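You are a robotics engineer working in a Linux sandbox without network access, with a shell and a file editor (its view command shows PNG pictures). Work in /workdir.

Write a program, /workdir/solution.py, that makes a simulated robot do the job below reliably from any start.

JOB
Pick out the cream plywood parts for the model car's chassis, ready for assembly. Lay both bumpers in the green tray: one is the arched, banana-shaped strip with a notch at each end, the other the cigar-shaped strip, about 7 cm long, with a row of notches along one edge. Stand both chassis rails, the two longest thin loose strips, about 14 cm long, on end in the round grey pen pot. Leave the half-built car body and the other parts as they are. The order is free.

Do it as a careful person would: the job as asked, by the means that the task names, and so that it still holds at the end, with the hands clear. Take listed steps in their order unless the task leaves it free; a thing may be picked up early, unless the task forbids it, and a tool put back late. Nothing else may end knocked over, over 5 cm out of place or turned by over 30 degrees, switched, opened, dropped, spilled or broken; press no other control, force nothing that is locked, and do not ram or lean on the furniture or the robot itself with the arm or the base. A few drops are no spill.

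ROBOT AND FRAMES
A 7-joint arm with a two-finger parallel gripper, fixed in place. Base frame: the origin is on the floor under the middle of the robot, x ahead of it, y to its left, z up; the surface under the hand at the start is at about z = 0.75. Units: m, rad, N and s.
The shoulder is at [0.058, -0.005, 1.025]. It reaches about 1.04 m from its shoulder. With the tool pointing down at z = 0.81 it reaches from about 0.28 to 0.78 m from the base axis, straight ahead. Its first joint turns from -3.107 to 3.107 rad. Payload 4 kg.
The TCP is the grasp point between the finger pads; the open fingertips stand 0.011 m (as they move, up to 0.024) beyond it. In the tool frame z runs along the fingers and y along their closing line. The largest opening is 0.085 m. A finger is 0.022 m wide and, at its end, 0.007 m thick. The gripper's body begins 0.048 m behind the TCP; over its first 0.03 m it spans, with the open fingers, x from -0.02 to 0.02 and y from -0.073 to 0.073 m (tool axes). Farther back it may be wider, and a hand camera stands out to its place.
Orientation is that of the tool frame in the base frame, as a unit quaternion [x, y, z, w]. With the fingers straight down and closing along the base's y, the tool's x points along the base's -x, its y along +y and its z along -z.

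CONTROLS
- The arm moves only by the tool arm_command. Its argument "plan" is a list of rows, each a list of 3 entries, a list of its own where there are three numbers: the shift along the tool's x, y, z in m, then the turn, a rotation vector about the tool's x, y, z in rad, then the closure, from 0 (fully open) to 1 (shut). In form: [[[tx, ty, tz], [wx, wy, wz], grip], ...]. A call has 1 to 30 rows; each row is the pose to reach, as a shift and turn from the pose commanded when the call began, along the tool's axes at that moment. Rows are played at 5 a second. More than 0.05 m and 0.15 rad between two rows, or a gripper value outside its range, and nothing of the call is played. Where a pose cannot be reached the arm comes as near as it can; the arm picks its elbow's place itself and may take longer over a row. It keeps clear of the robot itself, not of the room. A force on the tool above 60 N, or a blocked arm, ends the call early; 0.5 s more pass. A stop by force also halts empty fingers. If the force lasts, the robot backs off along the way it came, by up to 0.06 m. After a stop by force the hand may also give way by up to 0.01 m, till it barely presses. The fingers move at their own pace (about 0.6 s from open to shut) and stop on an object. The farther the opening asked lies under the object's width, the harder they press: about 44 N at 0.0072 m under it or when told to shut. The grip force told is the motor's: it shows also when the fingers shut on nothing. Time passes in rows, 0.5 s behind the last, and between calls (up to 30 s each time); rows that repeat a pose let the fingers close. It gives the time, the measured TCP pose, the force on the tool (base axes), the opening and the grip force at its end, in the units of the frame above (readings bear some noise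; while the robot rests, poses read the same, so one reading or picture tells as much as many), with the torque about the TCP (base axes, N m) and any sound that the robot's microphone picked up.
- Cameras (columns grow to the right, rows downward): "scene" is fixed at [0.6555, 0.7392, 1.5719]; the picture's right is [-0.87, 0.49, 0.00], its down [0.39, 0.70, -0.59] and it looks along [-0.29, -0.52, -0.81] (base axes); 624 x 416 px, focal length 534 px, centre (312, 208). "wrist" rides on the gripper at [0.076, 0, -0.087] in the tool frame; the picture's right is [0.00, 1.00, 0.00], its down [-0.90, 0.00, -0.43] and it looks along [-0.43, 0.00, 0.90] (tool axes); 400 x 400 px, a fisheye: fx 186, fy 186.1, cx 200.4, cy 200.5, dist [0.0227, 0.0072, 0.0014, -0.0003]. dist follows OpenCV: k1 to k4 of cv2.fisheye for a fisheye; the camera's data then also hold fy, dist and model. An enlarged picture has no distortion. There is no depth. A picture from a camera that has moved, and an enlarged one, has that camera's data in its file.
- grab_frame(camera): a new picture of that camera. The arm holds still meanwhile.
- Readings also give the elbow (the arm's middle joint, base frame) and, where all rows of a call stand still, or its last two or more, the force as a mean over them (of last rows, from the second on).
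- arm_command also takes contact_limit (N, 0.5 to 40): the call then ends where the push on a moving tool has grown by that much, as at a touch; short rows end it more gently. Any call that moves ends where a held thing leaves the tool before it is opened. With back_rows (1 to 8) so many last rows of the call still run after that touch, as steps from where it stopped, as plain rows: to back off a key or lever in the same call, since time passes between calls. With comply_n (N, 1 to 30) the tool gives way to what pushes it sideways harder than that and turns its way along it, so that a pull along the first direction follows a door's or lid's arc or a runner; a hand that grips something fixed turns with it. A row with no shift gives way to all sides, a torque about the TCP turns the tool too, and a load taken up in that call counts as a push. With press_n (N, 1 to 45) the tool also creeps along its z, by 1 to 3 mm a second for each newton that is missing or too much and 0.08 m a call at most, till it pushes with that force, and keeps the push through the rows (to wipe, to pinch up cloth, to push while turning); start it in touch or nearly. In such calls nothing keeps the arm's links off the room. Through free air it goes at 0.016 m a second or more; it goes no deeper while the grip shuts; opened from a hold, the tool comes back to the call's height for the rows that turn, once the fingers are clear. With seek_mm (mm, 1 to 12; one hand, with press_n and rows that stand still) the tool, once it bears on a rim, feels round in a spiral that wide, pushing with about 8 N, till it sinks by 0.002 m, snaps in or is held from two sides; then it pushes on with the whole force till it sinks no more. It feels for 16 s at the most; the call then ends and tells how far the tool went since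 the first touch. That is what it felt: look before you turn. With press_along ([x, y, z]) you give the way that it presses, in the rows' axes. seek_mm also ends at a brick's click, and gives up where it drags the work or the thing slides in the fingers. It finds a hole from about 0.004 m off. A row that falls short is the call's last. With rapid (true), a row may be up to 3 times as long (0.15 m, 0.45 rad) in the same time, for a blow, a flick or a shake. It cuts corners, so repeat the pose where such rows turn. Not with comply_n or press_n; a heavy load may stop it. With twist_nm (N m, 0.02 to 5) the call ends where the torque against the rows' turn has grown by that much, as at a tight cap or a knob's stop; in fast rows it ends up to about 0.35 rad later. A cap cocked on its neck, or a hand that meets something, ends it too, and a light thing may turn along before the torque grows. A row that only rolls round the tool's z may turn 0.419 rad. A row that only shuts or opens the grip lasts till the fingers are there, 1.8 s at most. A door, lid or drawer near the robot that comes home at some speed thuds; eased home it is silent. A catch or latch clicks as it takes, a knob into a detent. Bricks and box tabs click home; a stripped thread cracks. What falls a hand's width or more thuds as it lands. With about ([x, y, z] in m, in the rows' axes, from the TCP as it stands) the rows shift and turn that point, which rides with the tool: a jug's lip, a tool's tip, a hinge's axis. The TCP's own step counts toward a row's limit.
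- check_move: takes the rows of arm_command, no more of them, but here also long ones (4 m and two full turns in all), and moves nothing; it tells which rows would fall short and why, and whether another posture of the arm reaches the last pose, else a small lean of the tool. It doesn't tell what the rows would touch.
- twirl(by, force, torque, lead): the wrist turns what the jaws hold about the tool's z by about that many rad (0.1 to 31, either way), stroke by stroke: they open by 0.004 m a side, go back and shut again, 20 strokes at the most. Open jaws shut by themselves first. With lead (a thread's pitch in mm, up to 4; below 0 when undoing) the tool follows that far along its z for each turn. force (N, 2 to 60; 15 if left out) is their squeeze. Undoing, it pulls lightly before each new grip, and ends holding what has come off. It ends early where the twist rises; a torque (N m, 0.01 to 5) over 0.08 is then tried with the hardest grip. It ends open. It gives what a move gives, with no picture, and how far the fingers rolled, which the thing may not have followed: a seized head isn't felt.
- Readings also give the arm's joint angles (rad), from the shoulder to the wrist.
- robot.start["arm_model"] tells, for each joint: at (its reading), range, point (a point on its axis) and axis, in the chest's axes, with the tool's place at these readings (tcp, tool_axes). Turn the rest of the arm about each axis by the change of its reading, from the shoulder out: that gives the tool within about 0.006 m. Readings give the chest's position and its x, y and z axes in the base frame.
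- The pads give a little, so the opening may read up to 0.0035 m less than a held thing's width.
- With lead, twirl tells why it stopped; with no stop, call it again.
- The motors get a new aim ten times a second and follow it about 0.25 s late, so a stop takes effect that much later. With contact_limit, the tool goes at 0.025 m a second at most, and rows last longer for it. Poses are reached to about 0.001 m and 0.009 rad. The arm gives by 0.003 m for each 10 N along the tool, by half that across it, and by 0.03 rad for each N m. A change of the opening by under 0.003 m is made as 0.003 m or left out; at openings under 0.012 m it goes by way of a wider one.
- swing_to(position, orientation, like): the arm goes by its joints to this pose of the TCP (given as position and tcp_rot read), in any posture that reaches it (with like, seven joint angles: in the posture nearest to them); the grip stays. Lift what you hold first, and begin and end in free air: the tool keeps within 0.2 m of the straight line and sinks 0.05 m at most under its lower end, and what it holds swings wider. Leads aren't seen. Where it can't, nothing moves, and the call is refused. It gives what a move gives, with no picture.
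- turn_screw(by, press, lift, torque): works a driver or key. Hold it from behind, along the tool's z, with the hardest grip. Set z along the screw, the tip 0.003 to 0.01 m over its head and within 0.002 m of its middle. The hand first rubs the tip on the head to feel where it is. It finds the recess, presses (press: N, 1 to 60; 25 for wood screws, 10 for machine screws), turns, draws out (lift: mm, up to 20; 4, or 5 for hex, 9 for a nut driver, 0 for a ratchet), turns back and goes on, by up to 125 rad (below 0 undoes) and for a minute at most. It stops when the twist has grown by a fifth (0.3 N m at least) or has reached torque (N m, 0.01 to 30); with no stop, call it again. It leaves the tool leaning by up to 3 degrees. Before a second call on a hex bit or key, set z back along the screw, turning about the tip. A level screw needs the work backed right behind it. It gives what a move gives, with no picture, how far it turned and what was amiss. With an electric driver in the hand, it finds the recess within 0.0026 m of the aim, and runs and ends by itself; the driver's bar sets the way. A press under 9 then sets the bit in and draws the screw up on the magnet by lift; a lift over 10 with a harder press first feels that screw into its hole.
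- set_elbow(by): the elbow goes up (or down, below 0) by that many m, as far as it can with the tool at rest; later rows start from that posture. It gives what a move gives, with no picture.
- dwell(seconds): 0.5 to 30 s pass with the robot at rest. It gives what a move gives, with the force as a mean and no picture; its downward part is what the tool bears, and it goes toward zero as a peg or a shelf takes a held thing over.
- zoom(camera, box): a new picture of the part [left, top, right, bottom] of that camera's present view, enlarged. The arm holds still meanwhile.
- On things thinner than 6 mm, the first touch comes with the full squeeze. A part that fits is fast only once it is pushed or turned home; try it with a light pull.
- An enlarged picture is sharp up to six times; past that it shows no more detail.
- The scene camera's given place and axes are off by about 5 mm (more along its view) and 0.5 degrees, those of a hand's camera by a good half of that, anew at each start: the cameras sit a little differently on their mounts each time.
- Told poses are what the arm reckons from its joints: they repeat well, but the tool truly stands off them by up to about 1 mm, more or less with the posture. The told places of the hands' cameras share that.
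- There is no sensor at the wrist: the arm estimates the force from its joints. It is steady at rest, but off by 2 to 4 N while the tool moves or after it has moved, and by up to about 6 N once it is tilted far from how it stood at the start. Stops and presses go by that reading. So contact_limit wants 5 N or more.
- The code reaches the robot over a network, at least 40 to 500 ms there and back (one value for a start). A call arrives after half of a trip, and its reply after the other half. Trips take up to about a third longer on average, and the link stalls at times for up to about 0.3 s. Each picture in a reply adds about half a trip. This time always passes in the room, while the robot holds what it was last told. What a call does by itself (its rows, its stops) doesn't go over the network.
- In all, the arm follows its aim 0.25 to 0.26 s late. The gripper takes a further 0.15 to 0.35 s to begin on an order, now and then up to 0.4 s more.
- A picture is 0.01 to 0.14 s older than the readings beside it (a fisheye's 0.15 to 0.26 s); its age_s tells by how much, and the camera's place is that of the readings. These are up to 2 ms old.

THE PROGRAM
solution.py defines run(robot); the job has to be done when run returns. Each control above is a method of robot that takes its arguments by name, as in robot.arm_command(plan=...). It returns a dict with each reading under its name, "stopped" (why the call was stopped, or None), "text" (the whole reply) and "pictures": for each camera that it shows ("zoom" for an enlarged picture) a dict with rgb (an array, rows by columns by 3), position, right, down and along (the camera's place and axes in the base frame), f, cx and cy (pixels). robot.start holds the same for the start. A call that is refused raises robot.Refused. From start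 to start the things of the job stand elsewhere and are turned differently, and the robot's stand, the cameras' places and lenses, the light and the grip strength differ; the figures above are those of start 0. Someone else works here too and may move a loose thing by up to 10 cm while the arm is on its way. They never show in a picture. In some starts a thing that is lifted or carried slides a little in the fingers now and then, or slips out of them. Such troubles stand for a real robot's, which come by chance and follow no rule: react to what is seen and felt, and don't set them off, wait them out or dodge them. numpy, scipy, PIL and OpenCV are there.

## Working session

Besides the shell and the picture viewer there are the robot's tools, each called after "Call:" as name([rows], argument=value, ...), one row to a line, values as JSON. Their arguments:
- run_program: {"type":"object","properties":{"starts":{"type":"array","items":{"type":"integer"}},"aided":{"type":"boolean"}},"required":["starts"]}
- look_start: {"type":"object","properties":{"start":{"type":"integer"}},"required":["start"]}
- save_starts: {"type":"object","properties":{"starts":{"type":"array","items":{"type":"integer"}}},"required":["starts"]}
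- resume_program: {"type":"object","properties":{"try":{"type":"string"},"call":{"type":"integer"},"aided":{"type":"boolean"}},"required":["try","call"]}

Start 0 reads:
t: 0.0
position: [0.449, 0.0996, 1.0787]
tcp_rot: [0.0, 1.0, 0.001, 0.001]
ft_force: [0.0, 0.0, 0.0]
wrist_torque: [0.0, 0.0, 0.0]
finger_gap: 0.0851
grasp_force: 0.1
joint angles: [-0.459, 0.367, -1.016, 1.484, 0.311, 1.463, 2.583]
elbow: [0.1872, -0.0719, 1.4201]
chest position: [0.0, 0.0001, 1.0247]
chest axes: [[1.0, 0.0004, 0.0], [-0.0004, 1.0, 0.0], [0.0, 0.0, 1.0]]
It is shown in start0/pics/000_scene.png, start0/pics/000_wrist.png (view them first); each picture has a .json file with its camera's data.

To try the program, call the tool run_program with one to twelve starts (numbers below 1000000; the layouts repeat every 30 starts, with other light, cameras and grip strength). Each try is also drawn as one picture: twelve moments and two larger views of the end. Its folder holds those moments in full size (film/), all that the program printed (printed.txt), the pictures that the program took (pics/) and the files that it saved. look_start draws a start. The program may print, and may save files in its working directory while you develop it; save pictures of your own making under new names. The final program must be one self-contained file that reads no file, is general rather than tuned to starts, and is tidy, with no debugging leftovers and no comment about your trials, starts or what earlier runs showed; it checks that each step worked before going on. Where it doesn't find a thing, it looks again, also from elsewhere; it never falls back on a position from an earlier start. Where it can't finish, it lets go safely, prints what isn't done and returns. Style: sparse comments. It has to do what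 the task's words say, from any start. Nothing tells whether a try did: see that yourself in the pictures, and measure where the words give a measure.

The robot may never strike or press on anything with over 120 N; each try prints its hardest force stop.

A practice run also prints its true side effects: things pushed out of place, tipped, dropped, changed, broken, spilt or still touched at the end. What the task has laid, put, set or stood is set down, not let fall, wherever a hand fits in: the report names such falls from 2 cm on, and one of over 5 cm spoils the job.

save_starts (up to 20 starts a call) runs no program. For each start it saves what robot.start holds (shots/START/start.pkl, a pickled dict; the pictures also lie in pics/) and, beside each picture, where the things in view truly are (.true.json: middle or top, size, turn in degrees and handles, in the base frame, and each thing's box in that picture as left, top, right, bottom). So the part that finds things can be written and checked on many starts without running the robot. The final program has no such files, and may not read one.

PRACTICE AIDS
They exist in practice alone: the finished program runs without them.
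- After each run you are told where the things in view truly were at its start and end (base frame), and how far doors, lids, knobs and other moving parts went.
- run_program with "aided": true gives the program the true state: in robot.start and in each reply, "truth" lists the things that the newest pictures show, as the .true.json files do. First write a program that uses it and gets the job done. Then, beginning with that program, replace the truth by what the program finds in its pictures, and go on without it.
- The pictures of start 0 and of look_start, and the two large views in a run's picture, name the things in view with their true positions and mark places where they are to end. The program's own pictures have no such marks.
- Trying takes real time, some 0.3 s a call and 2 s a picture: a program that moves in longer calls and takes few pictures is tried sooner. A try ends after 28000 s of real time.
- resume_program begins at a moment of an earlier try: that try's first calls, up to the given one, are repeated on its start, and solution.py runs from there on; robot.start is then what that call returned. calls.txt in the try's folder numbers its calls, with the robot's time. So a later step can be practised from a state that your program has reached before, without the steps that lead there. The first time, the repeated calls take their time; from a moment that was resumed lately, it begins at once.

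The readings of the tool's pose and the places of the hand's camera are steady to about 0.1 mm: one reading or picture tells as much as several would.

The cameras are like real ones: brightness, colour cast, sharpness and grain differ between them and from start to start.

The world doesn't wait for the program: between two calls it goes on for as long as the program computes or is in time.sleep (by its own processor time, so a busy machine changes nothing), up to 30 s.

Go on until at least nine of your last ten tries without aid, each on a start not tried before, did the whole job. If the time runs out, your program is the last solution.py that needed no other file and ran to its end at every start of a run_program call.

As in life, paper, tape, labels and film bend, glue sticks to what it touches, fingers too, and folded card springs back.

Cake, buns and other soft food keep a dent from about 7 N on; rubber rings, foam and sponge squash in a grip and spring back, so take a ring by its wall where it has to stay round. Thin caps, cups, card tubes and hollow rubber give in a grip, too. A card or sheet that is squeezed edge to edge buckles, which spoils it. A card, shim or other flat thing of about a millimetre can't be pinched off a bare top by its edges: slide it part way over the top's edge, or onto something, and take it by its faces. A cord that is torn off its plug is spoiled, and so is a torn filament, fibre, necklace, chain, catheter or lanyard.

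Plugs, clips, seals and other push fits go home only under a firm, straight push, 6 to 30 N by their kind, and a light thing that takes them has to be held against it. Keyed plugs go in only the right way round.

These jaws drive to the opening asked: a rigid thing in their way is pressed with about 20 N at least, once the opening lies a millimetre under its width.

```bash
cd /workdir; ls -laR . | head -50; cat start0/pics/*.json; nproc; free -g; python3 -c "import cv2, scipy, numpy; print(cv2.__version__, scipy.__version__, numpy.__version__)"; pip list 2>/dev/null
```

```text
.:
total 16
drwxr-xr-x  4 agent agent 4096 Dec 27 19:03 .
drwxr-xr-x 22 root  root  4096 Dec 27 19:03 ..
drwxr-xr-x  2 agent agent 4096 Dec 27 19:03 pics
drwxr-xr-x  3 agent agent 4096 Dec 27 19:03 start0

./pics:
total 8
drwxr-xr-x 2 agent agent 4096 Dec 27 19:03 .
drwxr-xr-x 4 agent agent 4096 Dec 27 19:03 ..

./start0:
total 12
drwxr-xr-x 3 agent agent 4096 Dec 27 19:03 .
drwxr-xr-x 4 agent agent 4096 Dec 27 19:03 ..
drwxr-xr-x 2 agent agent 4096 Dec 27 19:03 pics

./start0/pics:
total 644
drwxr-xr-x 2 agent agent   4096 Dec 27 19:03 .
drwxr-xr-x 3 agent agent   4096 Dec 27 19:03 ..
-rw-r--r-- 1 agent agent    197 Jan  1  1970 000_scene.json
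-rw-r--r-- 1 agent agent 393438 Jan  1  1970 000_scene.png
-rw-r--r-- 1 agent agent    268 Jan  1  1970 000_wrist.json
-rw-r--r-- 1 agent agent 243691 Jan  1  1970 000_wrist.png
{"position": [0.6555, 0.7392, 1.5719], "right": [-0.8725, 0.4886, 0.0], "down": [0.394, 0.7036, -0.5913], "along": [-0.2889, -0.5159, -0.8064], "f": 534.3, "cx": 312.0, "cy": 208.0, "age_s": 0.128}{"position": [0.3723, 0.0989, 1.1655], "right": [-0.0011, 1.0, 0.0015], "down": [0.9024, 0.0003, 0.431], "along": [0.431, 0.0019, -0.9024], "f": 186.0, "cx": 200.4, "cy": 200.5, "fy": 186.1, "dist": [0.0227, 0.0072, 0.0014, -0.0003], "model": "fisheye", "age_s": 0.25}2
               total        used        free      shared  buff/cache   available
Mem:               3           0           3           0           0           3
Swap:              0           0           0
4.12.0 1.16.1 2.3.5
```

View /workdir/start0/pics/000_scene.png

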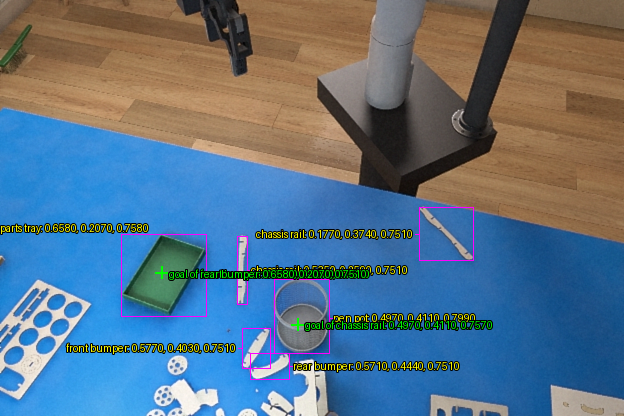

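View /workdir/start0/pics/000_wrist.png

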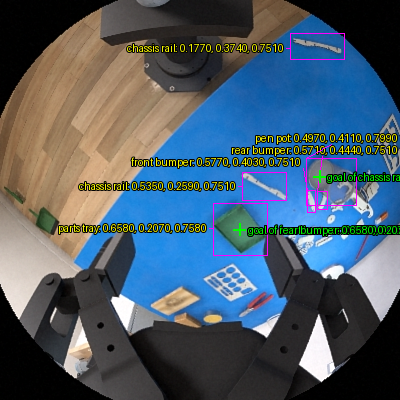

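Call:
save_starts(starts=[0,1,2,3,4,5,6,7,8,9,10,11,12,13,14,15,16,17,18,19])

```text
shots/0: start.pkl, pics/000_scene.true.json, pics/000_wrist.true.json
shots/1: start.pkl, pics/000_scene.true.json, pics/000_wrist.true.json
shots/2: start.pkl, pics/000_scene.true.json, pics/000_wrist.true.json
shots/3: start.pkl, pics/000_scene.true.json, pics/000_wrist.true.json
shots/4: start.pkl, pics/000_scene.true.json, pics/000_wrist.true.json
shots/5: start.pkl, pics/000_scene.true.json, pics/000_wrist.true.json
shots/6: start.pkl, pics/000_scene.true.json, pics/000_wrist.true.json
shots/7: start.pkl, pics/000_scene.true.json, pics/000_wrist.true.json
shots/8: start.pkl, pics/000_scene.true.json, pics/000_wrist.true.json
shots/9: start.pkl, pics/000_scene.true.json, pics/000_wrist.true.json
shots/10: start.pkl, pics/000_scene.true.json, pics/000_wrist.true.json
shots/11: start.pkl, pics/000_scene.true.json, pics/000_wrist.true.json
shots/12: start.pkl, pics/000_scene.true.json, pics/000_wrist.true.json
shots/13: start.pkl, pics/000_scene.true.json, pics/000_wrist.true.json
shots/14: start.pkl, pics/000_scene.true.json, pics/000_wrist.true.json
shots/15: start.pkl, pics/000_scene.true.json, pics/000_wrist.true.json
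shots/16: start.pkl, pics/000_scene.true.json, pics/000_wrist.true.json
shots/17: start.pkl, pics/000_scene.true.json, pics/000_wrist.true.json
shots/18: start.pkl, pics/000_scene.true.json, pics/000_wrist.true.json
shots/19: start.pkl, pics/000_scene.true.json, pics/000_wrist.true.json
```

```bash
cd /workdir; ls -R shots/0; cat shots/0/pics/000_scene.true.json; echo; cat shots/0/pics/000_wrist.true.json; python3 -c "
import pickle
d=pickle.load(open('shots/0/start.pkl','rb'))
for k,v in d.items():
    if k=='pictures':
        for c,p in v.items():
            print(c,{a:(b if a!='rgb' else b.shape) for a,b in p.items()})
    else: print(k,':',v)
"
```

```text
shots/0:
pics
start.pkl

shots/0/pics:
000_scene.json
000_scene.png
000_scene.true.json
000_wrist.json
000_wrist.png
000_wrist.true.json
{"time_s": 0.0, "things": [{"name": "front bumper", "centre": [0.577, 0.403, 0.751], "size": [0.071, 0.016, 0.003], "yaw": 33.0, "tilt": 0, "foot_top_z": [0.75, 0.753], "box": [242, 328, 270, 368]}, {"name": "parts tray", "top": [0.658, 0.207, 0.751], "size": [0.124, 0.084], "yaw": 40.0}, {"name": "rear bumper", "centre": [0.571, 0.444, 0.751], "size": [0.063, 0.021, 0.003], "yaw": -4.0, "tilt": 0, "foot_top_z": [0.75, 0.753], "box": [250, 353, 289, 379]}, {"name": "chassis rail", "centre": [0.535, 0.259, 0.751], "size": [0.137, 0.013, 0.003], "yaw": 64.0, "tilt": 0, "foot_top_z": [0.75, 0.753], "box": [237, 236, 247, 304]}, {"name": "pen pot", "centre": [0.497, 0.411, 0.799], "size": [0.08, 0.08, 0.098], "yaw": -54.0, "tilt": 0, "foot_top_z": [0.75, 0.848], "box": [274, 279, 329, 353]}, {"name": "chassis rail", "centre": [0.177, 0.374, 0.751], "size": [0.137, 0.013, 0.003], "yaw": -85.0, "tilt": 0, "foot_top_z": [0.75, 0.753], "box": [419, 207, 473, 260]}, {"name": "parts tray",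 "centre": [0.658, 0.207, 0.758], "size": [0.13, 0.09, 0.016], "yaw": 40.0, "tilt": 0, "foot_top_z": [0.75, 0.766], "box": [121, 234, 206, 316]}]}
{"time_s": 0.0, "things": [{"name": "front bumper", "centre": [0.577, 0.403, 0.751], "size": [0.071, 0.016, 0.003], "yaw": 33.0, "tilt": 0, "foot_top_z": [0.75, 0.753], "box": [307, 190, 315, 212]}, {"name": "parts tray", "top": [0.658, 0.207, 0.751], "size": [0.124, 0.084], "yaw": 40.0}, {"name": "rear bumper", "centre": [0.571, 0.444, 0.751], "size": [0.063, 0.021, 0.003], "yaw": -4.0, "tilt": 0, "foot_top_z": [0.75, 0.753], "box": [317, 191, 327, 209]}, {"name": "chassis rail", "centre": [0.535, 0.259, 0.751], "size": [0.137, 0.013, 0.003], "yaw": 64.0, "tilt": 0, "foot_top_z": [0.75, 0.753], "box": [242, 172, 286, 200]}, {"name": "pen pot", "centre": [0.497, 0.411, 0.799], "size": [0.08, 0.08, 0.098], "yaw": -54.0, "tilt": 0, "foot_top_z": [0.75, 0.848], "box": [306, 158, 356, 205]}, {"name": "chassis rail", "centre": [0.177, 0.374, 0.751], "size": [0.137, 0.013, 0.003], "yaw": -85.0, "tilt": 0, "foot_top_z": [0.75, 0.753], "box": [290, 33, 344, 59]}, {"name": "parts tray", "centre": [0.658, 0.207, 0.758], "size": [0.13, 0.09, 0.016], "yaw": 40.0, "tilt": 0, "foot_top_z": [0.75, 0.766], "box": [213, 203, 267, 255]}]}stopped : None
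text : t: 0.0
position: [0.449, 0.0996, 1.0787]
tcp_rot: [0.0, 1.0, 0.001, 0.001]
ft_force: [0.0, 0.0, 0.0]
wrist_torque: [0.0, 0.0, 0.0]
finger_gap: 0.0851
grasp_force: 0.1
joint angles: [-0.459, 0.367, -1.016, 1.484, 0.311, 1.463, 2.583]
elbow: [0.1872, -0.0719, 1.4201]
chest position: [0.0, 0.0001, 1.0247]
chest axes: [[1.0, 0.0004, 0.0], [-0.0004, 1.0, 0.0], [0.0, 0.0, 1.0]]
t : 0.0
position : [0.449, 0.0996, 1.0787]
tcp_rot : [0.0, 1.0, 0.001, 0.001]
ft_force : [0.0, 0.0, 0.0]
wrist_torque : [0.0, 0.0, 0.0]
finger_gap : 0.0851
grasp_force : 0.1
joint angles : [-0.459, 0.367, -1.016, 1.484, 0.311, 1.463, 2.583]
elbow : [0.1872, -0.0719, 1.4201]
chest position : [0.0, 0.0001, 1.0247]
chest axes : [[1.0, 0.0004, 0.0], [-0.0004, 1.0, 0.0], [0.0, 0.0, 1.0]]
scene {'position': array([0.6555, 0.7392, 1.5719]), 'right': array([-0.8725,  0.4886,  0.    ]), 'down': array([ 0.394 ,  0.7036, -0.5913]), 'along': array([-0.2889, -0.5159, -0.8064]), 'f': 534.3, 'cx': 312.0, 'cy': 208.0, 'age_s': 0.128, 'rgb': (416, 624, 3)}
wrist {'position': array([0.3723, 0.0989, 1.1655]), 'right': array([-0.0011,  1.    ,  0.0015]), 'down': array([9.024e-01, 3.000e-04, 4.310e-01]), 'along': array([ 0.431 ,  0.0019, -0.9024]), 'f': 186.0, 'cx': 200.4, 'cy': 200.5, 'fy': 186.1, 'dist': array([ 0.0227,  0.0072,  0.0014, -0.0003]), 'model': 'fisheye', 'age_s': 0.25, 'rgb': (400, 400, 3)}
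arm_model : {'at': [-0.45972, 0.36652, -1.01578, 1.48336, 0.31102, 1.46259, 2.58221], 'range': [[-3.05433, 3.05433], [-2.19911, 2.19911], [-3.05433, 3.05433], [0.03491, 2.53073], [-3.05433, 3.05433], [-2.04204, 2.04204], [-3.05433, 3.05433]], 'point': [[0.06, 0.0, -0.1284], [0.0576, -0.0048, 0.0], [0.1224, -0.044, 0.1964], [0.1869, -0.0722, 0.3947], [0.3595, 0.043, 0.3745], [0.4487, 0.099, 0.3632], [0.4488, 0.0994, 0.1957]], 'axis': [[0.0, 0.0, 1.0], [0.4436, 0.8962, 0.0], [-0.3212, 0.159, -0.9336], [-0.4773, 0.8242, 0.3046], [-0.8428, -0.5275, 0.1066], [-0.5305, 0.8477, 0.0005], [-0.001, -0.0011, 1.0]], 'slides': [False, False, False, False, False, False, False], 'tcp': [0.4489, 0.0995, 0.0537], 'tool_axes': [[-1.0, 0.0002, -0.001], [0.0002, 1.0, 0.0011], [0.001, 0.0011, -1.0]]}
```

Call:
save_starts(starts=[20,21,22,23,24,25,26,27,28,29,30,31,32,33,34,35,36,37,38,39])

```text
shots/20: start.pkl, pics/000_scene.true.json, pics/000_wrist.true.json
shots/21: start.pkl, pics/000_scene.true.json, pics/000_wrist.true.json
shots/22: start.pkl, pics/000_scene.true.json, pics/000_wrist.true.json
shots/23: start.pkl, pics/000_scene.true.json, pics/000_wrist.true.json
shots/24: start.pkl, pics/000_scene.true.json, pics/000_wrist.true.json
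shots/25: start.pkl, pics/000_scene.true.json, pics/000_wrist.true.json
shots/26: start.pkl, pics/000_scene.true.json, pics/000_wrist.true.json
shots/27: start.pkl, pics/000_scene.true.json, pics/000_wrist.true.json
shots/28: start.pkl, pics/000_scene.true.json, pics/000_wrist.true.json
shots/29: start.pkl, pics/000_scene.true.json, pics/000_wrist.true.json
shots/30: start.pkl, pics/000_scene.true.json, pics/000_wrist.true.json
shots/31: start.pkl, pics/000_scene.true.json, pics/000_wrist.true.json
shots/32: start.pkl, pics/000_scene.true.json, pics/000_wrist.true.json
shots/33: start.pkl, pics/000_scene.true.json, pics/000_wrist.true.json
shots/34: start.pkl, pics/000_scene.true.json, pics/000_wrist.true.json
shots/35: start.pkl, pics/000_scene.true.json, pics/000_wrist.true.json
shots/36: start.pkl, pics/000_scene.true.json, pics/000_wrist.true.json
shots/37: start.pkl, pics/000_scene.true.json, pics/000_wrist.true.json
shots/38: start.pkl, pics/000_scene.true.json, pics/000_wrist.true.json
shots/39: start.pkl, pics/000_scene.true.json, pics/000_wrist.true.json
```

```bash
cd /workdir; mkdir -p dev; cat > dev/ov.py <<'E'
import pickle,json,numpy as np,cv2,sys
from PIL import Image
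for s in range(40):
    d=pickle.load(open(f'shots/{s}/start.pkl','rb'))
    T=json.load(open(f'shots/{s}/pics/000_scene.true.json'))['things']
    W=json.load(open(f'shots/{s}/pics/000_wrist.true.json'))['things']
    print(s,'pos',d['position'],'chest',d['chest position'],'cam',d['pictures']['scene']['position'],d['pictures']['scene']['f'], len(T),len(W))
    for t in T:
        if 'centre' in t: print('    ',t['name'],t['centre'],t['size'],t['yaw'],t['tilt'],t['foot_top_z'],t['box'], 'r=%.2f'%np.hypot(*t['centre'][:2]))
E
python3 dev/ov.py | head -150
```

```text
0 pos [0.449, 0.0996, 1.0787] chest [0.0, 0.0001, 1.0247] cam [0.6555 0.7392 1.5719] 534.3 7 7
     front bumper [0.577, 0.403, 0.751] [0.071, 0.016, 0.003] 33.0 0 [0.75, 0.753] [242, 328, 270, 368] r=0.70
     rear bumper [0.571, 0.444, 0.751] [0.063, 0.021, 0.003] -4.0 0 [0.75, 0.753] [250, 353, 289, 379] r=0.72
     chassis rail [0.535, 0.259, 0.751] [0.137, 0.013, 0.003] 64.0 0 [0.75, 0.753] [237, 236, 247, 304] r=0.59
     pen pot [0.497, 0.411, 0.799] [0.08, 0.08, 0.098] -54.0 0 [0.75, 0.848] [274, 279, 329, 353] r=0.64
     chassis rail [0.177, 0.374, 0.751] [0.137, 0.013, 0.003] -85.0 0 [0.75, 0.753] [419, 207, 473, 260] r=0.41
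     parts tray [0.658, 0.207, 0.758] [0.13, 0.09, 0.016] 40.0 0 [0.75, 0.766] [121, 234, 206, 316] r=0.69
1 pos [0.1201, 0.3565, 1.1259] chest [0.0001, 0.0, 1.0247] cam [ 0.7703 -0.1761  1.593 ] 424.3 6 6
     front bumper [0.648, 0.404, 0.751] [0.071, 0.016, 0.003] 33.0 0 [0.75, 0.753] [401, 251, 433, 258] r=0.76
     rear bumper [0.641, 0.444, 0.751] [0.063, 0.021, 0.003] -4.0 0 [0.75, 0.753] [409, 234, 434, 252] r=0.78
     chassis rail [0.545, 0.167, 0.751] [0.137, 0.013, 0.003] -103.0 0 [0.75, 0.753] [296, 285, 346, 326] r=0.57
     pen pot [0.503, 0.461, 0.799] [0.08, 0.08, 0.098] -2.0 0 [0.75, 0.848] [361, 172, 399, 223] r=0.68
     chassis rail [0.276, 0.374, 0.751] [0.137, 0.013, 0.003] -126.0 0 [0.75, 0.753] [259, 182, 310, 197] r=0.46
2 pos [0.3761, 0.0149, 1.1583] chest [0.0001, 0.0001, 1.0248] cam [ 0.805  -0.1859  1.7183] 355.2 6 6
     front bumper [0.542, 0.439, 0.751] [0.071, 0.016, 0.003] 33.0 0 [0.75, 0.753] [382, 201, 404, 208] r=0.70
     rear bumper [0.535, 0.479, 0.751] [0.063, 0.021, 0.003] -4.0 0 [0.75, 0.753] [390, 190, 407, 204] r=0.72
     chassis rail [0.701, -0.038, 0.751] [0.137, 0.013, 0.003] -5.0 0 [0.75, 0.753] [306, 329, 343, 374] r=0.70
     pen pot [0.379, 0.48, 0.799] [0.08, 0.08, 0.098] -116.0 0 [0.75, 0.848] [351, 141, 380, 179] r=0.61
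     chassis rail [0.147, 0.637, 0.751] [0.137, 0.013, 0.003] -22.0 0 [0.75, 0.753] [337, 102, 354, 126] r=0.65
3 pos [0.4052, -0.2174, 1.0939] chest [-0.0, 0.0001, 1.0248] cam [0.5803 0.3998 1.4656] 571.5 7 7
     front bumper [0.643, -0.123, 0.751] [0.071, 0.016, 0.003] -12.0 0 [0.75, 0.753] [120, 307, 170, 320] r=0.65
     rear bumper [0.667, -0.09, 0.751] [0.063, 0.021, 0.003] -49.0 0 [0.75, 0.753] [114, 322, 155, 348] r=0.67
     chassis rail [0.372, -0.227, 0.751] [0.137, 0.013, 0.003] 94.0 0 [0.75, 0.753] [276, 189, 313, 245] r=0.44
     pen pot [0.571, 0.025, 0.799] [0.08, 0.08, 0.098] 88.0 0 [0.75, 0.848] [175, 318, 249, 414] r=0.57
     chassis rail [0.336, -0.112, 0.751] [0.137, 0.013, 0.003] 88.0 0 [0.75, 0.753] [322, 228, 359, 293] r=0.35
     parts tray [0.521, -0.29, 0.758] [0.13, 0.09, 0.016] -147.0 0 [0.75, 0.766] [152, 176, 244, 249] r=0.60
4 pos [0.4668, 0.2787, 1.0737] chest [0.0, 0.0001, 1.0248] cam [ 0.3979 -0.2927  1.4872] 571.5 16 16
     front bumper [0.577, 0.403, 0.751] [0.071, 0.016, 0.003] 33.0 0 [0.75, 0.753] [370, 210, 404, 230] r=0.70
     rear bumper [0.571, 0.444, 0.751] [0.063, 0.021, 0.003] -4.0 0 [0.75, 0.753] [364, 200, 399, 209] r=0.72
     chassis rail [0.413, 0.225, 0.751] [0.137, 0.013, 0.003] -69.0 0 [0.75, 0.753] [279, 274, 318, 345] r=0.47
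     pen pot [0.348, 0.453, 0.799] [0.08, 0.08, 0.098] -169.0 0 [0.75, 0.848] [231, 149, 281, 221] r=0.57
     chassis rail [0.453, 0.377, 0.751] [0.137, 0.013, 0.003] 44.0 0 [0.75, 0.753] [290, 212, 347, 257] r=0.59
     parts tray [0.619, 0.212, 0.758] [0.13, 0.09, 0.016] -93.0 0 [0.75, 0.766] [399, 270, 471, 347] r=0.65
     side panel [0.562, 0.549, 0.807] [0.155, 0.037, 0.003] 63.0 19 [0.8, 0.815] [351, 120, 390, 173] r=0.79
     spoked wheel [0.697, 0.369, 0.751] [0.031, 0.031, 0.003] 51.0 0 [0.75, 0.753] [450, 225, 468, 239] r=0.79
     dashboard [0.583, 0.5, 0.751] [0.043, 0.019, 0.003] -64.0 0 [0.75, 0.753] [374, 176, 391, 191] r=0.77
     windscreen frame [0.542, 0.568, 0.789] [0.072, 0.039, 0.003] 153.0 77 [0.75, 0.828] [348, 132, 374, 154] r=0.79
     seat side [0.684, 0.435, 0.751] [0.051, 0.027, 0.003] -23.0 0 [0.75, 0.753] [430, 198, 449, 211] r=0.81
     console rib [0.601, 0.516, 0.751] [0.052, 0.029, 0.003] -54.0 0 [0.75, 0.753] [377, 170, 399, 188] r=0.79
     floor plate [0.704, 0.423, 0.754] [0.056, 0.026, 0.003] -78.0 0 [0.753, 0.756] [444, 197, 469, 221] r=0.82
     hub disc [0.636, 0.497, 0.751] [0.03, 0.03, 0.003] 15.0 0 [0.75, 0.753] [403, 177, 420, 189] r=0.81
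     wing mirror [0.668, 0.47, 0.751] [0.015, 0.013, 0.003] -71.0 0 [0.75, 0.753] [428, 189, 434, 196] r=0.82
5 pos [0.2942, 0.2346, 1.1207] chest [0.0001, -0.0003, 1.0248] cam [ 0.9062 -0.0522  1.6222] 408.2 6 6
     front bumper [0.577, 0.403, 0.751] [0.071, 0.016, 0.003] 33.0 0 [0.75, 0.753] [396, 246, 424, 261] r=0.70
     rear bumper [0.571, 0.444, 0.751] [0.063, 0.021, 0.003] -4.0 0 [0.75, 0.753] [411, 235, 430, 257] r=0.72
     chassis rail [0.367, 0.174, 0.751] [0.137, 0.013, 0.003] -79.0 0 [0.75, 0.753] [265, 213, 309, 244] r=0.41
     pen pot [0.435, 0.461, 0.799] [0.08, 0.08, 0.098] 39.0 0 [0.75, 0.848] [380, 169, 418, 217] r=0.63
     chassis rail [0.094, 0.387, 0.751] [0.137, 0.013, 0.003] 149.0 0 [0.75, 0.753] [307, 121, 313, 152] r=0.40
6 pos [0.228, 0.3004, 1.122] chest [-0.0001, 0.0001, 1.025] cam [ 0.5766 -0.3973  1.5778] 571.5 6 6
     front bumper [0.577, 0.403, 0.751] [0.071, 0.016, 0.003] 33.0 0 [0.75, 0.753] [377, 192, 411, 205] r=0.70
     rear bumper [0.571, 0.443, 0.751] [0.063, 0.021, 0.003] -4.0 0 [0.75, 0.753] [377, 179, 409, 192] r=0.72
     chassis rail [0.529, 0.199, 0.751] [0.137, 0.013, 0.003] -142.0 0 [0.75, 0.753] [318, 260, 388, 293] r=0.57
     pen pot [0.31, 0.486, 0.799] [0.08, 0.08, 0.098] -119.0 0 [0.75, 0.848] [253, 105, 294, 166] r=0.58
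     chassis rail [0.368, 0.21, 0.751] [0.137, 0.013, 0.003] 173.0 0 [0.75, 0.753] [233, 244, 304, 269] r=0.42
7 pos [0.3212, 0.3288, 1.0858] chest [-0.0001, -0.0, 1.0248] cam [0.6957 0.6836 1.6086] 472.4 9 9
     front bumper [0.542, 0.439, 0.751] [0.071, 0.016, 0.003] 33.0 0 [0.75, 0.753] [267, 326, 281, 365] r=0.70
     rear bumper [0.535, 0.479, 0.751] [0.063, 0.021, 0.003] -4.0 0 [0.75, 0.753] [274, 343, 305, 372] r=0.72
     chassis rail [0.421, 0.29, 0.751] [0.137, 0.013, 0.003] -160.0 0 [0.75, 0.753] [250, 228, 286, 282] r=0.51
     pen pot [0.264, 0.613, 0.799] [0.08, 0.08, 0.098] -58.0 0 [0.75, 0.848] [420, 265, 478, 328] r=0.67
     chassis rail [0.088, 0.464, 0.751] [0.137, 0.013, 0.003] -129.0 0 [0.75, 0.753] [424, 184, 444, 236] r=0.47
     side panel [0.527, 0.584, 0.807] [0.155, 0.037, 0.003] 63.0 19 [0.8, 0.815] [314, 343, 358, 416] r=0.79
     parts tray [0.617, 0.285, 0.758] [0.13, 0.09, 0.016] -128.0 0 [0.75, 0.766] [162, 280, 214, 354] r=0.68
     windscreen frame [0.506, 0.603, 0.789] [0.072, 0.039, 0.003] 153.0 77 [0.75, 0.828] [345, 380, 362, 404] r=0.79
8 pos [0.4802, 0.2553, 1.0778] chest [-0.0001, 0.0001, 1.0249] cam [ 0.8238 -0.1647  1.5129] 545.0 16 16
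     front bumper [0.577, 0.403, 0.751] [0.071, 0.016, 0.003] 33.0 0 [0.75, 0.753] [403, 197, 444, 207] r=0.70
     rear bumper [0.571, 0.444, 0.751] [0.063, 0.021, 0.003] -4.0 0 [0.75, 0.753] [416, 176, 449, 201] r=0.72
     chassis rail [0.639, 0.115, 0.751] [0.137, 0.013, 0.003] -59.0 0 [0.75, 0.753] [331, 299, 354, 387] r=0.65
     pen pot [0.457, 0.425, 0.799] [0.08, 0.08, 0.098] -138.0 0 [0.75, 0.848] [355, 106, 406, 178] r=0.62
     chassis rail [0.409, 0.297, 0.751] [0.137, 0.013, 0.003] 124.0 0 [0.75, 0.753] [302, 158, 320, 218] r=0.51
     parts tray [0.693, 0.198, 0.758] [0.13, 0.09, 0.016] -45.0 0 [0.75, 0.766] [372, 280, 448, 368] r=0.72
     side panel [0.562, 0.549, 0.807] [0.155, 0.037, 0.003] 63.0 19 [0.8, 0.815] [428, 116, 509, 151] r=0.79
     spoked wheel [0.697, 0.369, 0.751] [0.031, 0.031, 0.003] 51.0 0 [0.75, 0.753] [462, 245, 482, 262] r=0.79
     dashboard [0.583, 0.5, 0.751] [0.043, 0.019, 0.003] -64.0 0 [0.75, 0.753] [451, 163, 462, 182] r=0.77
     seat side [0.684, 0.435, 0.751] [0.051, 0.027, 0.003] -23.0 0 [0.75, 0.753] [473, 212, 490, 231] r=0.81
     floor plate [0.704, 0.423, 0.754] [0.056, 0.026, 0.003] -78.0 0 [0.753, 0.756] [481, 221, 506, 250] r=0.82
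     console rib [0.601, 0.516, 0.751] [0.052, 0.029, 0.003] -54.0 0 [0.75, 0.753] [461, 161, 478, 184] r=0.79
     windscreen frame [0.542, 0.568, 0.789] [0.072, 0.039, 0.003] 153.0 77 [0.75, 0.828] [451, 117, 480, 128] r=0.79
     wing mirror [0.668, 0.47, 0.751] [0.015, 0.013, 0.003] -71.0 0 [0.75, 0.753] [485, 203, 494, 211] r=0.82
     hub disc [0.636, 0.497, 0.751] [0.03, 0.03, 0.003] 15.0 0 [0.75, 0.753] [473, 182, 490, 196] r=0.81
9 pos [0.4018, -0.2065, 1.1626] chest [-0.0001, -0.0001, 1.0248] cam [0.8026 0.3055 1.5754] 530.9 6 6
     front bumper [0.643, -0.123, 0.751] [0.071, 0.016, 0.003] -12.0 0 [0.75, 0.753] [176, 324, 217, 350] r=0.65
     rear bumper [0.667, -0.09, 0.751] [0.063, 0.021, 0.003] -49.0 0 [0.75, 0.753] [178, 351, 217, 366] r=0.67
     chassis rail [0.473, -0.366, 0.751] [0.137, 0.013, 0.003] 79.0 0 [0.75, 0.753] [174, 183, 207, 228] r=0.60
     pen pot [0.564, 0.118, 0.799] [0.08, 0.08, 0.098] -173.0 0 [0.75, 0.848] [306, 352, 365, 416] r=0.58
     chassis rail [0.323, -0.019, 0.751] [0.137, 0.013, 0.003] -121.0 0 [0.75, 0.753] [356, 231, 383, 292] r=0.32
10 pos [0.2983, 0.3509, 1.0782] chest [0.0001, -0.0001, 1.0249] cam [0.9159 0.0105 1.5618] 430.0 8 8
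     front bumper [0.612, 0.368, 0.751] [0.071, 0.016, 0.003] 33.0 0 [0.75, 0.753] [387, 247, 419, 266] r=0.71
     rear bumper [0.606, 0.408, 0.751] [0.063, 0.021, 0.003] -4.0 0 [0.75, 0.753] [406, 235, 427, 261] r=0.73
     chassis rail [0.536, 0.175, 0.751] [0.137, 0.013, 0.003] -63.0 0 [0.75, 0.753] [281, 238, 325, 286] r=0.56
     pen pot [0.29, 0.521, 0.799] [0.08, 0.08, 0.098] 33.0 0 [0.75, 0.848] [371, 93, 410, 145] r=0.60
     chassis rail [0.411, 0.421, 0.751] [0.137, 0.013, 0.003] -138.0 0 [0.75, 0.753] [349, 168, 405, 190] r=0.59
     side panel [0.597, 0.513, 0.807] [0.155, 0.037, 0.003] 63.0 19 [0.8, 0.815] [425, 203, 500, 221] r=0.79
     windscreen frame [0.577, 0.533, 0.789] [0.072, 0.039, 0.003] 153.0 77 [0.75, 0.828] [453, 198, 475, 209] r=0.79
11 pos [0.1665, 0.3373, 1.1586] chest [-0.0001, 0.0, 1.0248] cam [1.0929 0.0886 1.502 ] 376.6 6 6
     front bumper [0.577, 0.403, 0.751] [0.071, 0.016, 0.003] 33.0 0 [0.75, 0.753] [365, 259, 390, 277] r=0.70
     rear bumper [0.571, 0.444, 0.751] [0.063, 0.021, 0.003] -4.0 0 [0.75, 0.753] [383, 253, 398, 274] r=0.72
     chassis rail [0.483, 0.241, 0.751] [0.137, 0.013, 0.003] -26.0 0 [0.75, 0.753] [297, 233, 312, 274] r=0.54
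     pen pot [0.422, 0.394, 0.799] [0.08, 0.08, 0.098] -37.0 0 [0.75, 0.848] [338, 190, 372, 236] r=0.58
     chassis rail [0.166, 0.56, 0.751] [0.137, 0.013, 0.003] -153.0 0 [0.75, 0.753] [358, 154, 391, 173] r=0.58
12 pos [0.4446, 0.2394, 1.1268] chest [-0.0001, -0.0, 1.0248] cam [0.8273 0.4158 1.5998] 457.3 7 7
     front bumper [0.542, 0.439, 0.751] [0.071, 0.016, 0.003] 33.0 0 [0.75, 0.753] [369, 331, 385, 370] r=0.70
     rear bumper [0.535, 0.479, 0.751] [0.063, 0.021, 0.003] -4.0 0 [0.75, 0.753] [388, 336, 407, 371] r=0.72
     chassis rail [0.59, 0.171, 0.751] [0.137, 0.013, 0.003] -138.0 0 [0.75, 0.753] [222, 295, 248, 361] r=0.61
     pen pot [0.341, 0.488, 0.799] [0.08, 0.08, 0.098] -81.0 0 [0.75, 0.848] [405, 225, 457, 284] r=0.60
     chassis rail [0.205, 0.369, 0.751] [0.137, 0.013, 0.003] 74.0 0 [0.75, 0.753] [359, 185, 413, 217] r=0.42
     parts tray [0.547, 0.323, 0.758] [0.13, 0.09, 0.016] -50.0 0 [0.75, 0.766] [276, 297, 358, 367] r=0.64
13 pos [0.2891, 0.3308, 1.0832] chest [-0.0001, 0.0001, 1.0246] cam [7.2200e-01 1.0000e-03 1.6146e+00] 403.0 7 7
     front bumper [0.542, 0.439, 0.751] [0.071, 0.016, 0.003] 33.0 0 [0.75, 0.753] [381, 250, 411, 261] r=0.70
     rear bumper [0.535, 0.479, 0.751] [0.063, 0.021, 0.003] -4.0 0 [0.75, 0.753] [393, 234, 415, 255] r=0.72
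     chassis rail [0.413, 0.324, 0.751] [0.137, 0.013, 0.003] -4.0 0 [0.75, 0.753] [304, 229, 343, 271] r=0.52
     pen pot [0.347, 0.46, 0.799] [0.08, 0.08, 0.098] 69.0 0 [0.75, 0.848] [328, 164, 364, 214] r=0.58
     chassis rail [0.172, 0.611, 0.751] [0.137, 0.013, 0.003] 35.0 0 [0.75, 0.753] [315, 129, 362, 140] r=0.63
     side panel [0.527, 0.584, 0.807] [0.155, 0.037, 0.003] 63.0 19 [0.8, 0.815] [404, 194, 466, 218] r=0.79
14 pos [0.4886, 0.2375, 1.0737] chest [0.0001, 0.0001, 1.0248] cam [0.5064 0.7793 1.646 ] 504.9 16 16
     front bumper [0.577, 0.403, 0.751] [0.071, 0.016, 0.003] 33.0 0 [0.75, 0.753] [216, 319, 248, 348] r=0.70
     rear bumper [0.571, 0.444, 0.751] [0.063, 0.021, 0.003] -4.0 0 [0.75, 0.753] [221, 345, 256, 360] r=0.72
     chassis rail [0.783, 0.038, 0.751] [0.137, 0.013, 0.003] 64.0 0 [0.75, 0.753] [103, 175, 135, 224] r=0.78
     pen pot [0.377, 0.444, 0.799] [0.08, 0.08, 0.098] -87.0 0 [0.75, 0.848] [320, 289, 368, 353] r=0.58
     chassis rail [0.156, 0.386, 0.751] [0.137, 0.013, 0.003] 155.0 0 [0.75, 0.753] [408, 273, 478, 292] r=0.42
     parts tray [0.533, 0.266, 0.758] [0.13, 0.09, 0.016] -26.0 0 [0.75, 0.766] [207, 238, 283, 292] r=0.60
     spoked wheel [0.697, 0.369, 0.751] [0.031, 0.031, 0.003] 51.0 0 [0.75, 0.753] [158, 321, 175, 337] r=0.79
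     side panel [0.562, 0.549, 0.807] [0.155, 0.037, 0.003] 63.0 19 [0.8, 0.815] [233, 355, 269, 416] r=0.79
     seat side [0.684, 0.435, 0.751] [0.051, 0.027, 0.003] -23.0 0 [0.75, 0.753] [171, 355, 190, 371] r=0.81
     dashboard [0.583, 0.5, 0.751] [0.043, 0.019, 0.003] -64.0 0 [0.75, 0.753] [227, 373, 243, 395] r=0.77
     floor plate [0.704, 0.423, 0.754] [0.056, 0.026, 0.003] -78.0 0 [0.753, 0.756] [153, 341, 174, 373] r=0.82
     wing mirror [0.668, 0.47, 0.751] [0.015, 0.013, 0.003] -71.0 0 [0.75, 0.753] [182, 374, 189, 384] r=0.82
     spoked wheel [0.731, 0.405, 0.751] [0.031, 0.031, 0.003] 55.0 0 [0.75, 0.753] [140, 343, 155, 360] r=0.84
     console rib [0.601, 0.516, 0.751] [0.052, 0.029, 0.003] -54.0 0 [0.75, 0.753] [219, 380, 239, 409] r=0.79
     hub disc [0.636, 0.497, 0.751] [0.03, 0.03, 0.003] 15.0 0 [0.75, 0.753] [197, 381, 214, 400] r=0.81
15 pos [0.1561, 0.3433, 1.1473] chest [-0.0, 0.0002, 1.0248] cam [0.2198 1.0963 1.3767] 571.5 6 6
     front bumper [0.577, 0.403, 0.751] [0.071, 0.016, 0.003] 33.0 0 [0.75, 0.753] [174, 249, 216, 263] r=0.70
     rear bumper [0.571, 0.444, 0.751] [0.063, 0.021, 0.003] -4.0 0 [0.75, 0.753] [172, 264, 210, 278] r=0.72
     chassis rail [0.373, 0.142, 0.751] [0.137, 0.013, 0.003] 107.0 0 [0.75, 0.753] [333, 170, 347, 208] r=0.40
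     pen pot [0.239, 0.649, 0.799] [0.08, 0.08, 0.098] 130.0 0 [0.75, 0.848] [341, 339, 415, 416] r=0.69
     chassis rail [0.477, 0.449, 0.751] [0.137, 0.013, 0.003] 155.0 0 [0.75, 0.753] [211, 264, 276, 304] r=0.66
16 pos [0.3706, 0.0657, 1.151] chest [0.0, -0.0, 1.0248] cam [0.9309 0.0602 1.4922] 482.8 6 6
     front bumper [0.542, 0.439, 0.751] [0.071, 0.016, 0.003] 33.0 0 [0.75, 0.753] [410, 260, 446, 283] r=0.70
     rear bumper [0.535, 0.479, 0.751] [0.063, 0.021, 0.003] -4.0 0 [0.75, 0.753] [432, 249, 456, 277] r=0.72
     chassis rail [0.592, 0.218, 0.751] [0.137, 0.013, 0.003] 5.0 0 [0.75, 0.753] [307, 302, 349, 372] r=0.63
     pen pot [0.22, 0.62, 0.799] [0.08, 0.08, 0.098] -36.0 0 [0.75, 0.848] [408, 96, 452, 153] r=0.66
     chassis rail [0.235, 0.367, 0.751] [0.137, 0.013, 0.003] 167.0 0 [0.75, 0.753] [323, 151, 337, 195] r=0.44
17 pos [0.4473, 0.1058, 1.0708] chest [0.0, 0.0, 1.0248] cam [-0.3752  0.6429  1.3917] 462.0 7 7
     front bumper [0.542, 0.439, 0.751] [0.071, 0.016, 0.003] 33.0 0 [0.75, 0.753] [227, 181, 252, 192] r=0.70
     rear bumper [0.535, 0.479, 0.751] [0.063, 0.021, 0.003] -4.0 0 [0.75, 0.753] [219, 184, 231, 199] r=0.72
     chassis rail [0.519, 0.195, 0.751] [0.137, 0.013, 0.003] 91.0 0 [0.75, 0.753] [308, 162, 356, 177] r=0.55
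     pen pot [0.281, 0.557, 0.799] [0.08, 0.08, 0.098] -103.0 0 [0.75, 0.848] [190, 218, 240, 285] r=0.62
     chassis rail [0.13, 0.603, 0.751] [0.137, 0.013, 0.003] -91.0 0 [0.75, 0.753] [175, 321, 256, 352] r=0.62
     parts tray [0.624, 0.306, 0.758] [0.13, 0.09, 0.016] -109.0 0 [0.75, 0.766] [253, 145, 304, 170] r=0.69
18 pos [0.3764, -0.0016, 1.1515] chest [0.0002, -0.0001, 1.0246] cam [ 0.161  -0.7163  1.5369] 491.8 6 6
     front bumper [0.643, -0.123, 0.751] [0.071, 0.016, 0.003] -12.0 0 [0.75, 0.753] [383, 223, 415, 232] r=0.65Traceback (most recent call last):
  File "/workdir/dev/ov.py", line 7, in <module>
    print(s,'pos',d['position'],'chest',d['chest position'],'cam',d['pictures']['scene']['position'],d['pictures']['scene']['f'], len(T),len(W))
    ~~~~~^^^^^^^^^^^^^^^^^^^^^^^^^^^^^^^^^^^^^^^^^^^^^^^^^^^^^^^^^^^^^^^^^^^^^^^^^^^^^^^^^^^^^^^^^^^^^^^^^^^^^^^^^^^^^^^^^^^^^^^^^^^^^^^^^^^^^^^
BrokenPipeError: [Errno 32] Broken pipe
```

```bash
cd /workdir; cat > dev/ov2.py <<'E'
import pickle,json,numpy as np,cv2,sys
from PIL import Image
ims=[]
for s in range(40):
    d=pickle.load(open(f'shots/{s}/start.pkl','rb'))
    T=json.load(open(f'shots/{s}/pics/000_scene.true.json'))['things']+json.load(open(f'shots/{s}/pics/000_wrist.true.json'))['things']
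    seen=set();o=[]
    for t in T:
        if 'centre' in t and t['name'] in('front bumper','rear bumper','chassis rail','pen pot','parts tray'):
            k=(t['name'],tuple(t['centre']))
            if k in seen: continue
            seen.add(k); o.append('%s(%.2f,%.2f,%d)'%(t['name'][:2],*t['centre'][:2],t['yaw']))
    print(s,' '.join(sorted(o)))
    im=d['pictures']['scene']['rgb'].copy(); cv2.putText(im,str(s),(5,25),0,0.9,(255,255,0),2); ims.append(im)
for k in range(0,36,9):
    Image.fromarray(np.vstack([np.hstack(ims[k+3*r:k+3*r+3]) for r in range(3)])).save(f'dev/scenes{k//9}.png')
E
python3 dev/ov2.py
```

```text
0 ch(0.18,0.37,-85) ch(0.54,0.26,64) fr(0.58,0.40,33) pa(0.66,0.21,40) pe(0.50,0.41,-54) re(0.57,0.44,-4)
1 ch(0.28,0.37,-126) ch(0.55,0.17,-103) fr(0.65,0.40,33) pe(0.50,0.46,-2) re(0.64,0.44,-4)
2 ch(0.15,0.64,-22) ch(0.70,-0.04,-5) fr(0.54,0.44,33) pe(0.38,0.48,-116) re(0.54,0.48,-4)
3 ch(0.34,-0.11,88) ch(0.37,-0.23,94) fr(0.64,-0.12,-12) pa(0.52,-0.29,-147) pe(0.57,0.03,88) re(0.67,-0.09,-49)
4 ch(0.41,0.23,-69) ch(0.45,0.38,44) fr(0.58,0.40,33) pa(0.62,0.21,-93) pe(0.35,0.45,-169) re(0.57,0.44,-4)
5 ch(0.09,0.39,149) ch(0.37,0.17,-79) fr(0.58,0.40,33) pe(0.43,0.46,39) re(0.57,0.44,-4)
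6 ch(0.37,0.21,173) ch(0.53,0.20,-142) fr(0.58,0.40,33) pe(0.31,0.49,-119) re(0.57,0.44,-4)
7 ch(0.09,0.46,-129) ch(0.42,0.29,-160) fr(0.54,0.44,33) pa(0.62,0.28,-128) pe(0.26,0.61,-58) re(0.54,0.48,-4)
8 ch(0.41,0.30,124) ch(0.64,0.12,-59) fr(0.58,0.40,33) pa(0.69,0.20,-45) pe(0.46,0.42,-138) re(0.57,0.44,-4)
9 ch(0.32,-0.02,-121) ch(0.47,-0.37,79) fr(0.64,-0.12,-12) pe(0.56,0.12,-173) re(0.67,-0.09,-49)
10 ch(0.41,0.42,-138) ch(0.54,0.17,-63) fr(0.61,0.37,33) pe(0.29,0.52,33) re(0.61,0.41,-4)
11 ch(0.17,0.56,-153) ch(0.48,0.24,-26) fr(0.58,0.40,33) pe(0.42,0.39,-37) re(0.57,0.44,-4)
12 ch(0.20,0.37,74) ch(0.59,0.17,-138) fr(0.54,0.44,33) pa(0.55,0.32,-50) pe(0.34,0.49,-81) re(0.54,0.48,-4)
13 ch(0.17,0.61,35) ch(0.41,0.32,-4) fr(0.54,0.44,33) pe(0.35,0.46,69) re(0.54,0.48,-4)
14 ch(0.16,0.39,155) ch(0.78,0.04,64) fr(0.58,0.40,33) pa(0.53,0.27,-26) pe(0.38,0.44,-87) re(0.57,0.44,-4)
15 ch(0.37,0.14,107) ch(0.48,0.45,155) fr(0.58,0.40,33) pe(0.24,0.65,130) re(0.57,0.44,-4)
16 ch(0.23,0.37,167) ch(0.59,0.22,5) fr(0.54,0.44,33) pe(0.22,0.62,-36) re(0.54,0.48,-4)
17 ch(0.13,0.60,-91) ch(0.52,0.20,91) fr(0.54,0.44,33) pa(0.62,0.31,-109) pe(0.28,0.56,-103) re(0.54,0.48,-4)
18 ch(0.36,-0.36,-152) ch(0.49,0.23,67) fr(0.64,-0.12,-12) pe(0.56,0.05,30) re(0.67,-0.09,-49)
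19 ch(0.12,0.58,-24) ch(0.42,0.17,118) fr(0.58,0.40,33) pe(0.46,0.39,155) re(0.57,0.44,-4)
20 ch(0.39,-0.14,30) ch(0.48,0.28,86) fr(0.64,-0.12,-12) pa(0.58,-0.32,140) pe(0.55,0.05,-94) re(0.67,-0.09,-49)
21 ch(0.13,0.41,-81) ch(0.71,0.03,137) fr(0.54,0.44,33) pe(0.34,0.51,-118) re(0.54,0.48,-4)
22 ch(0.37,0.20,-77) ch(0.59,-0.08,-2) fr(0.58,0.40,33) pe(0.42,0.42,146) re(0.57,0.44,-4)
23 ch(0.36,-0.14,-101) ch(0.36,-0.32,171) fr(0.64,-0.17,-12) pe(0.56,0.01,-116) re(0.67,-0.14,-49)
24 ch(0.22,0.58,-129) ch(0.50,0.16,100) fr(0.58,0.40,33) pe(0.47,0.38,-56) re(0.57,0.44,-4)
25 ch(0.07,0.45,-170) ch(0.81,0.02,-28) fr(0.58,0.40,33) pe(0.28,0.57,107) re(0.57,0.44,-4)
26 ch(0.43,0.36,150) ch(0.56,0.10,56) fr(0.58,0.47,33) pe(0.23,0.70,-136) re(0.57,0.51,-4)
27 ch(0.17,0.36,175) ch(0.66,-0.00,58) fr(0.58,0.40,33) pe(0.32,0.49,-137) re(0.57,0.44,-4)
28 ch(0.31,0.27,104) ch(0.48,0.15,109) fr(0.54,0.44,33) pa(0.67,0.13,-74) pe(0.26,0.53,111) re(0.54,0.48,-4)
29 ch(0.43,-0.05,-73) ch(0.60,-0.28,-15) fr(0.64,-0.12,-12) pe(0.52,0.09,-112) re(0.67,-0.09,-49)
30 ch(0.18,0.37,-85) ch(0.54,0.26,64) fr(0.58,0.40,33) pe(0.50,0.41,-54) re(0.57,0.44,-4)
31 ch(0.28,0.37,-126) ch(0.55,0.17,-103) fr(0.65,0.40,33) pe(0.50,0.46,-2) re(0.64,0.44,-4)
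32 ch(0.15,0.64,-22) ch(0.70,-0.04,-5) fr(0.54,0.44,33) pe(0.38,0.48,-116) re(0.54,0.48,-4)
33 ch(0.34,-0.11,88) ch(0.37,-0.23,94) fr(0.64,-0.12,-12) pa(0.52,-0.29,-147) pe(0.57,0.03,88) re(0.67,-0.09,-49)
34 ch(0.41,0.23,-69) ch(0.45,0.38,44) fr(0.58,0.40,33) pa(0.62,0.21,-93) pe(0.35,0.45,-169) re(0.57,0.44,-4)
35 ch(0.09,0.39,149) ch(0.37,0.17,-79) fr(0.58,0.40,33) pe(0.43,0.46,39) re(0.57,0.44,-4)
36 ch(0.37,0.21,174) ch(0.53,0.20,-142) fr(0.58,0.40,33) pe(0.31,0.49,-118) re(0.57,0.44,-4)
37 ch(0.09,0.46,-129) ch(0.42,0.29,-160) fr(0.54,0.44,33) pe(0.26,0.61,-58) re(0.54,0.48,-4)
38 ch(0.41,0.30,124) ch(0.64,0.12,-59) fr(0.58,0.40,33) pa(0.69,0.20,-45) pe(0.46,0.42,-138) re(0.57,0.44,-4)
39 ch(0.32,-0.02,-121) ch(0.47,-0.37,79) fr(0.64,-0.12,-12) pa(0.60,-0.31,107) pe(0.56,0.12,-173) re(0.67,-0.09,-49)
```

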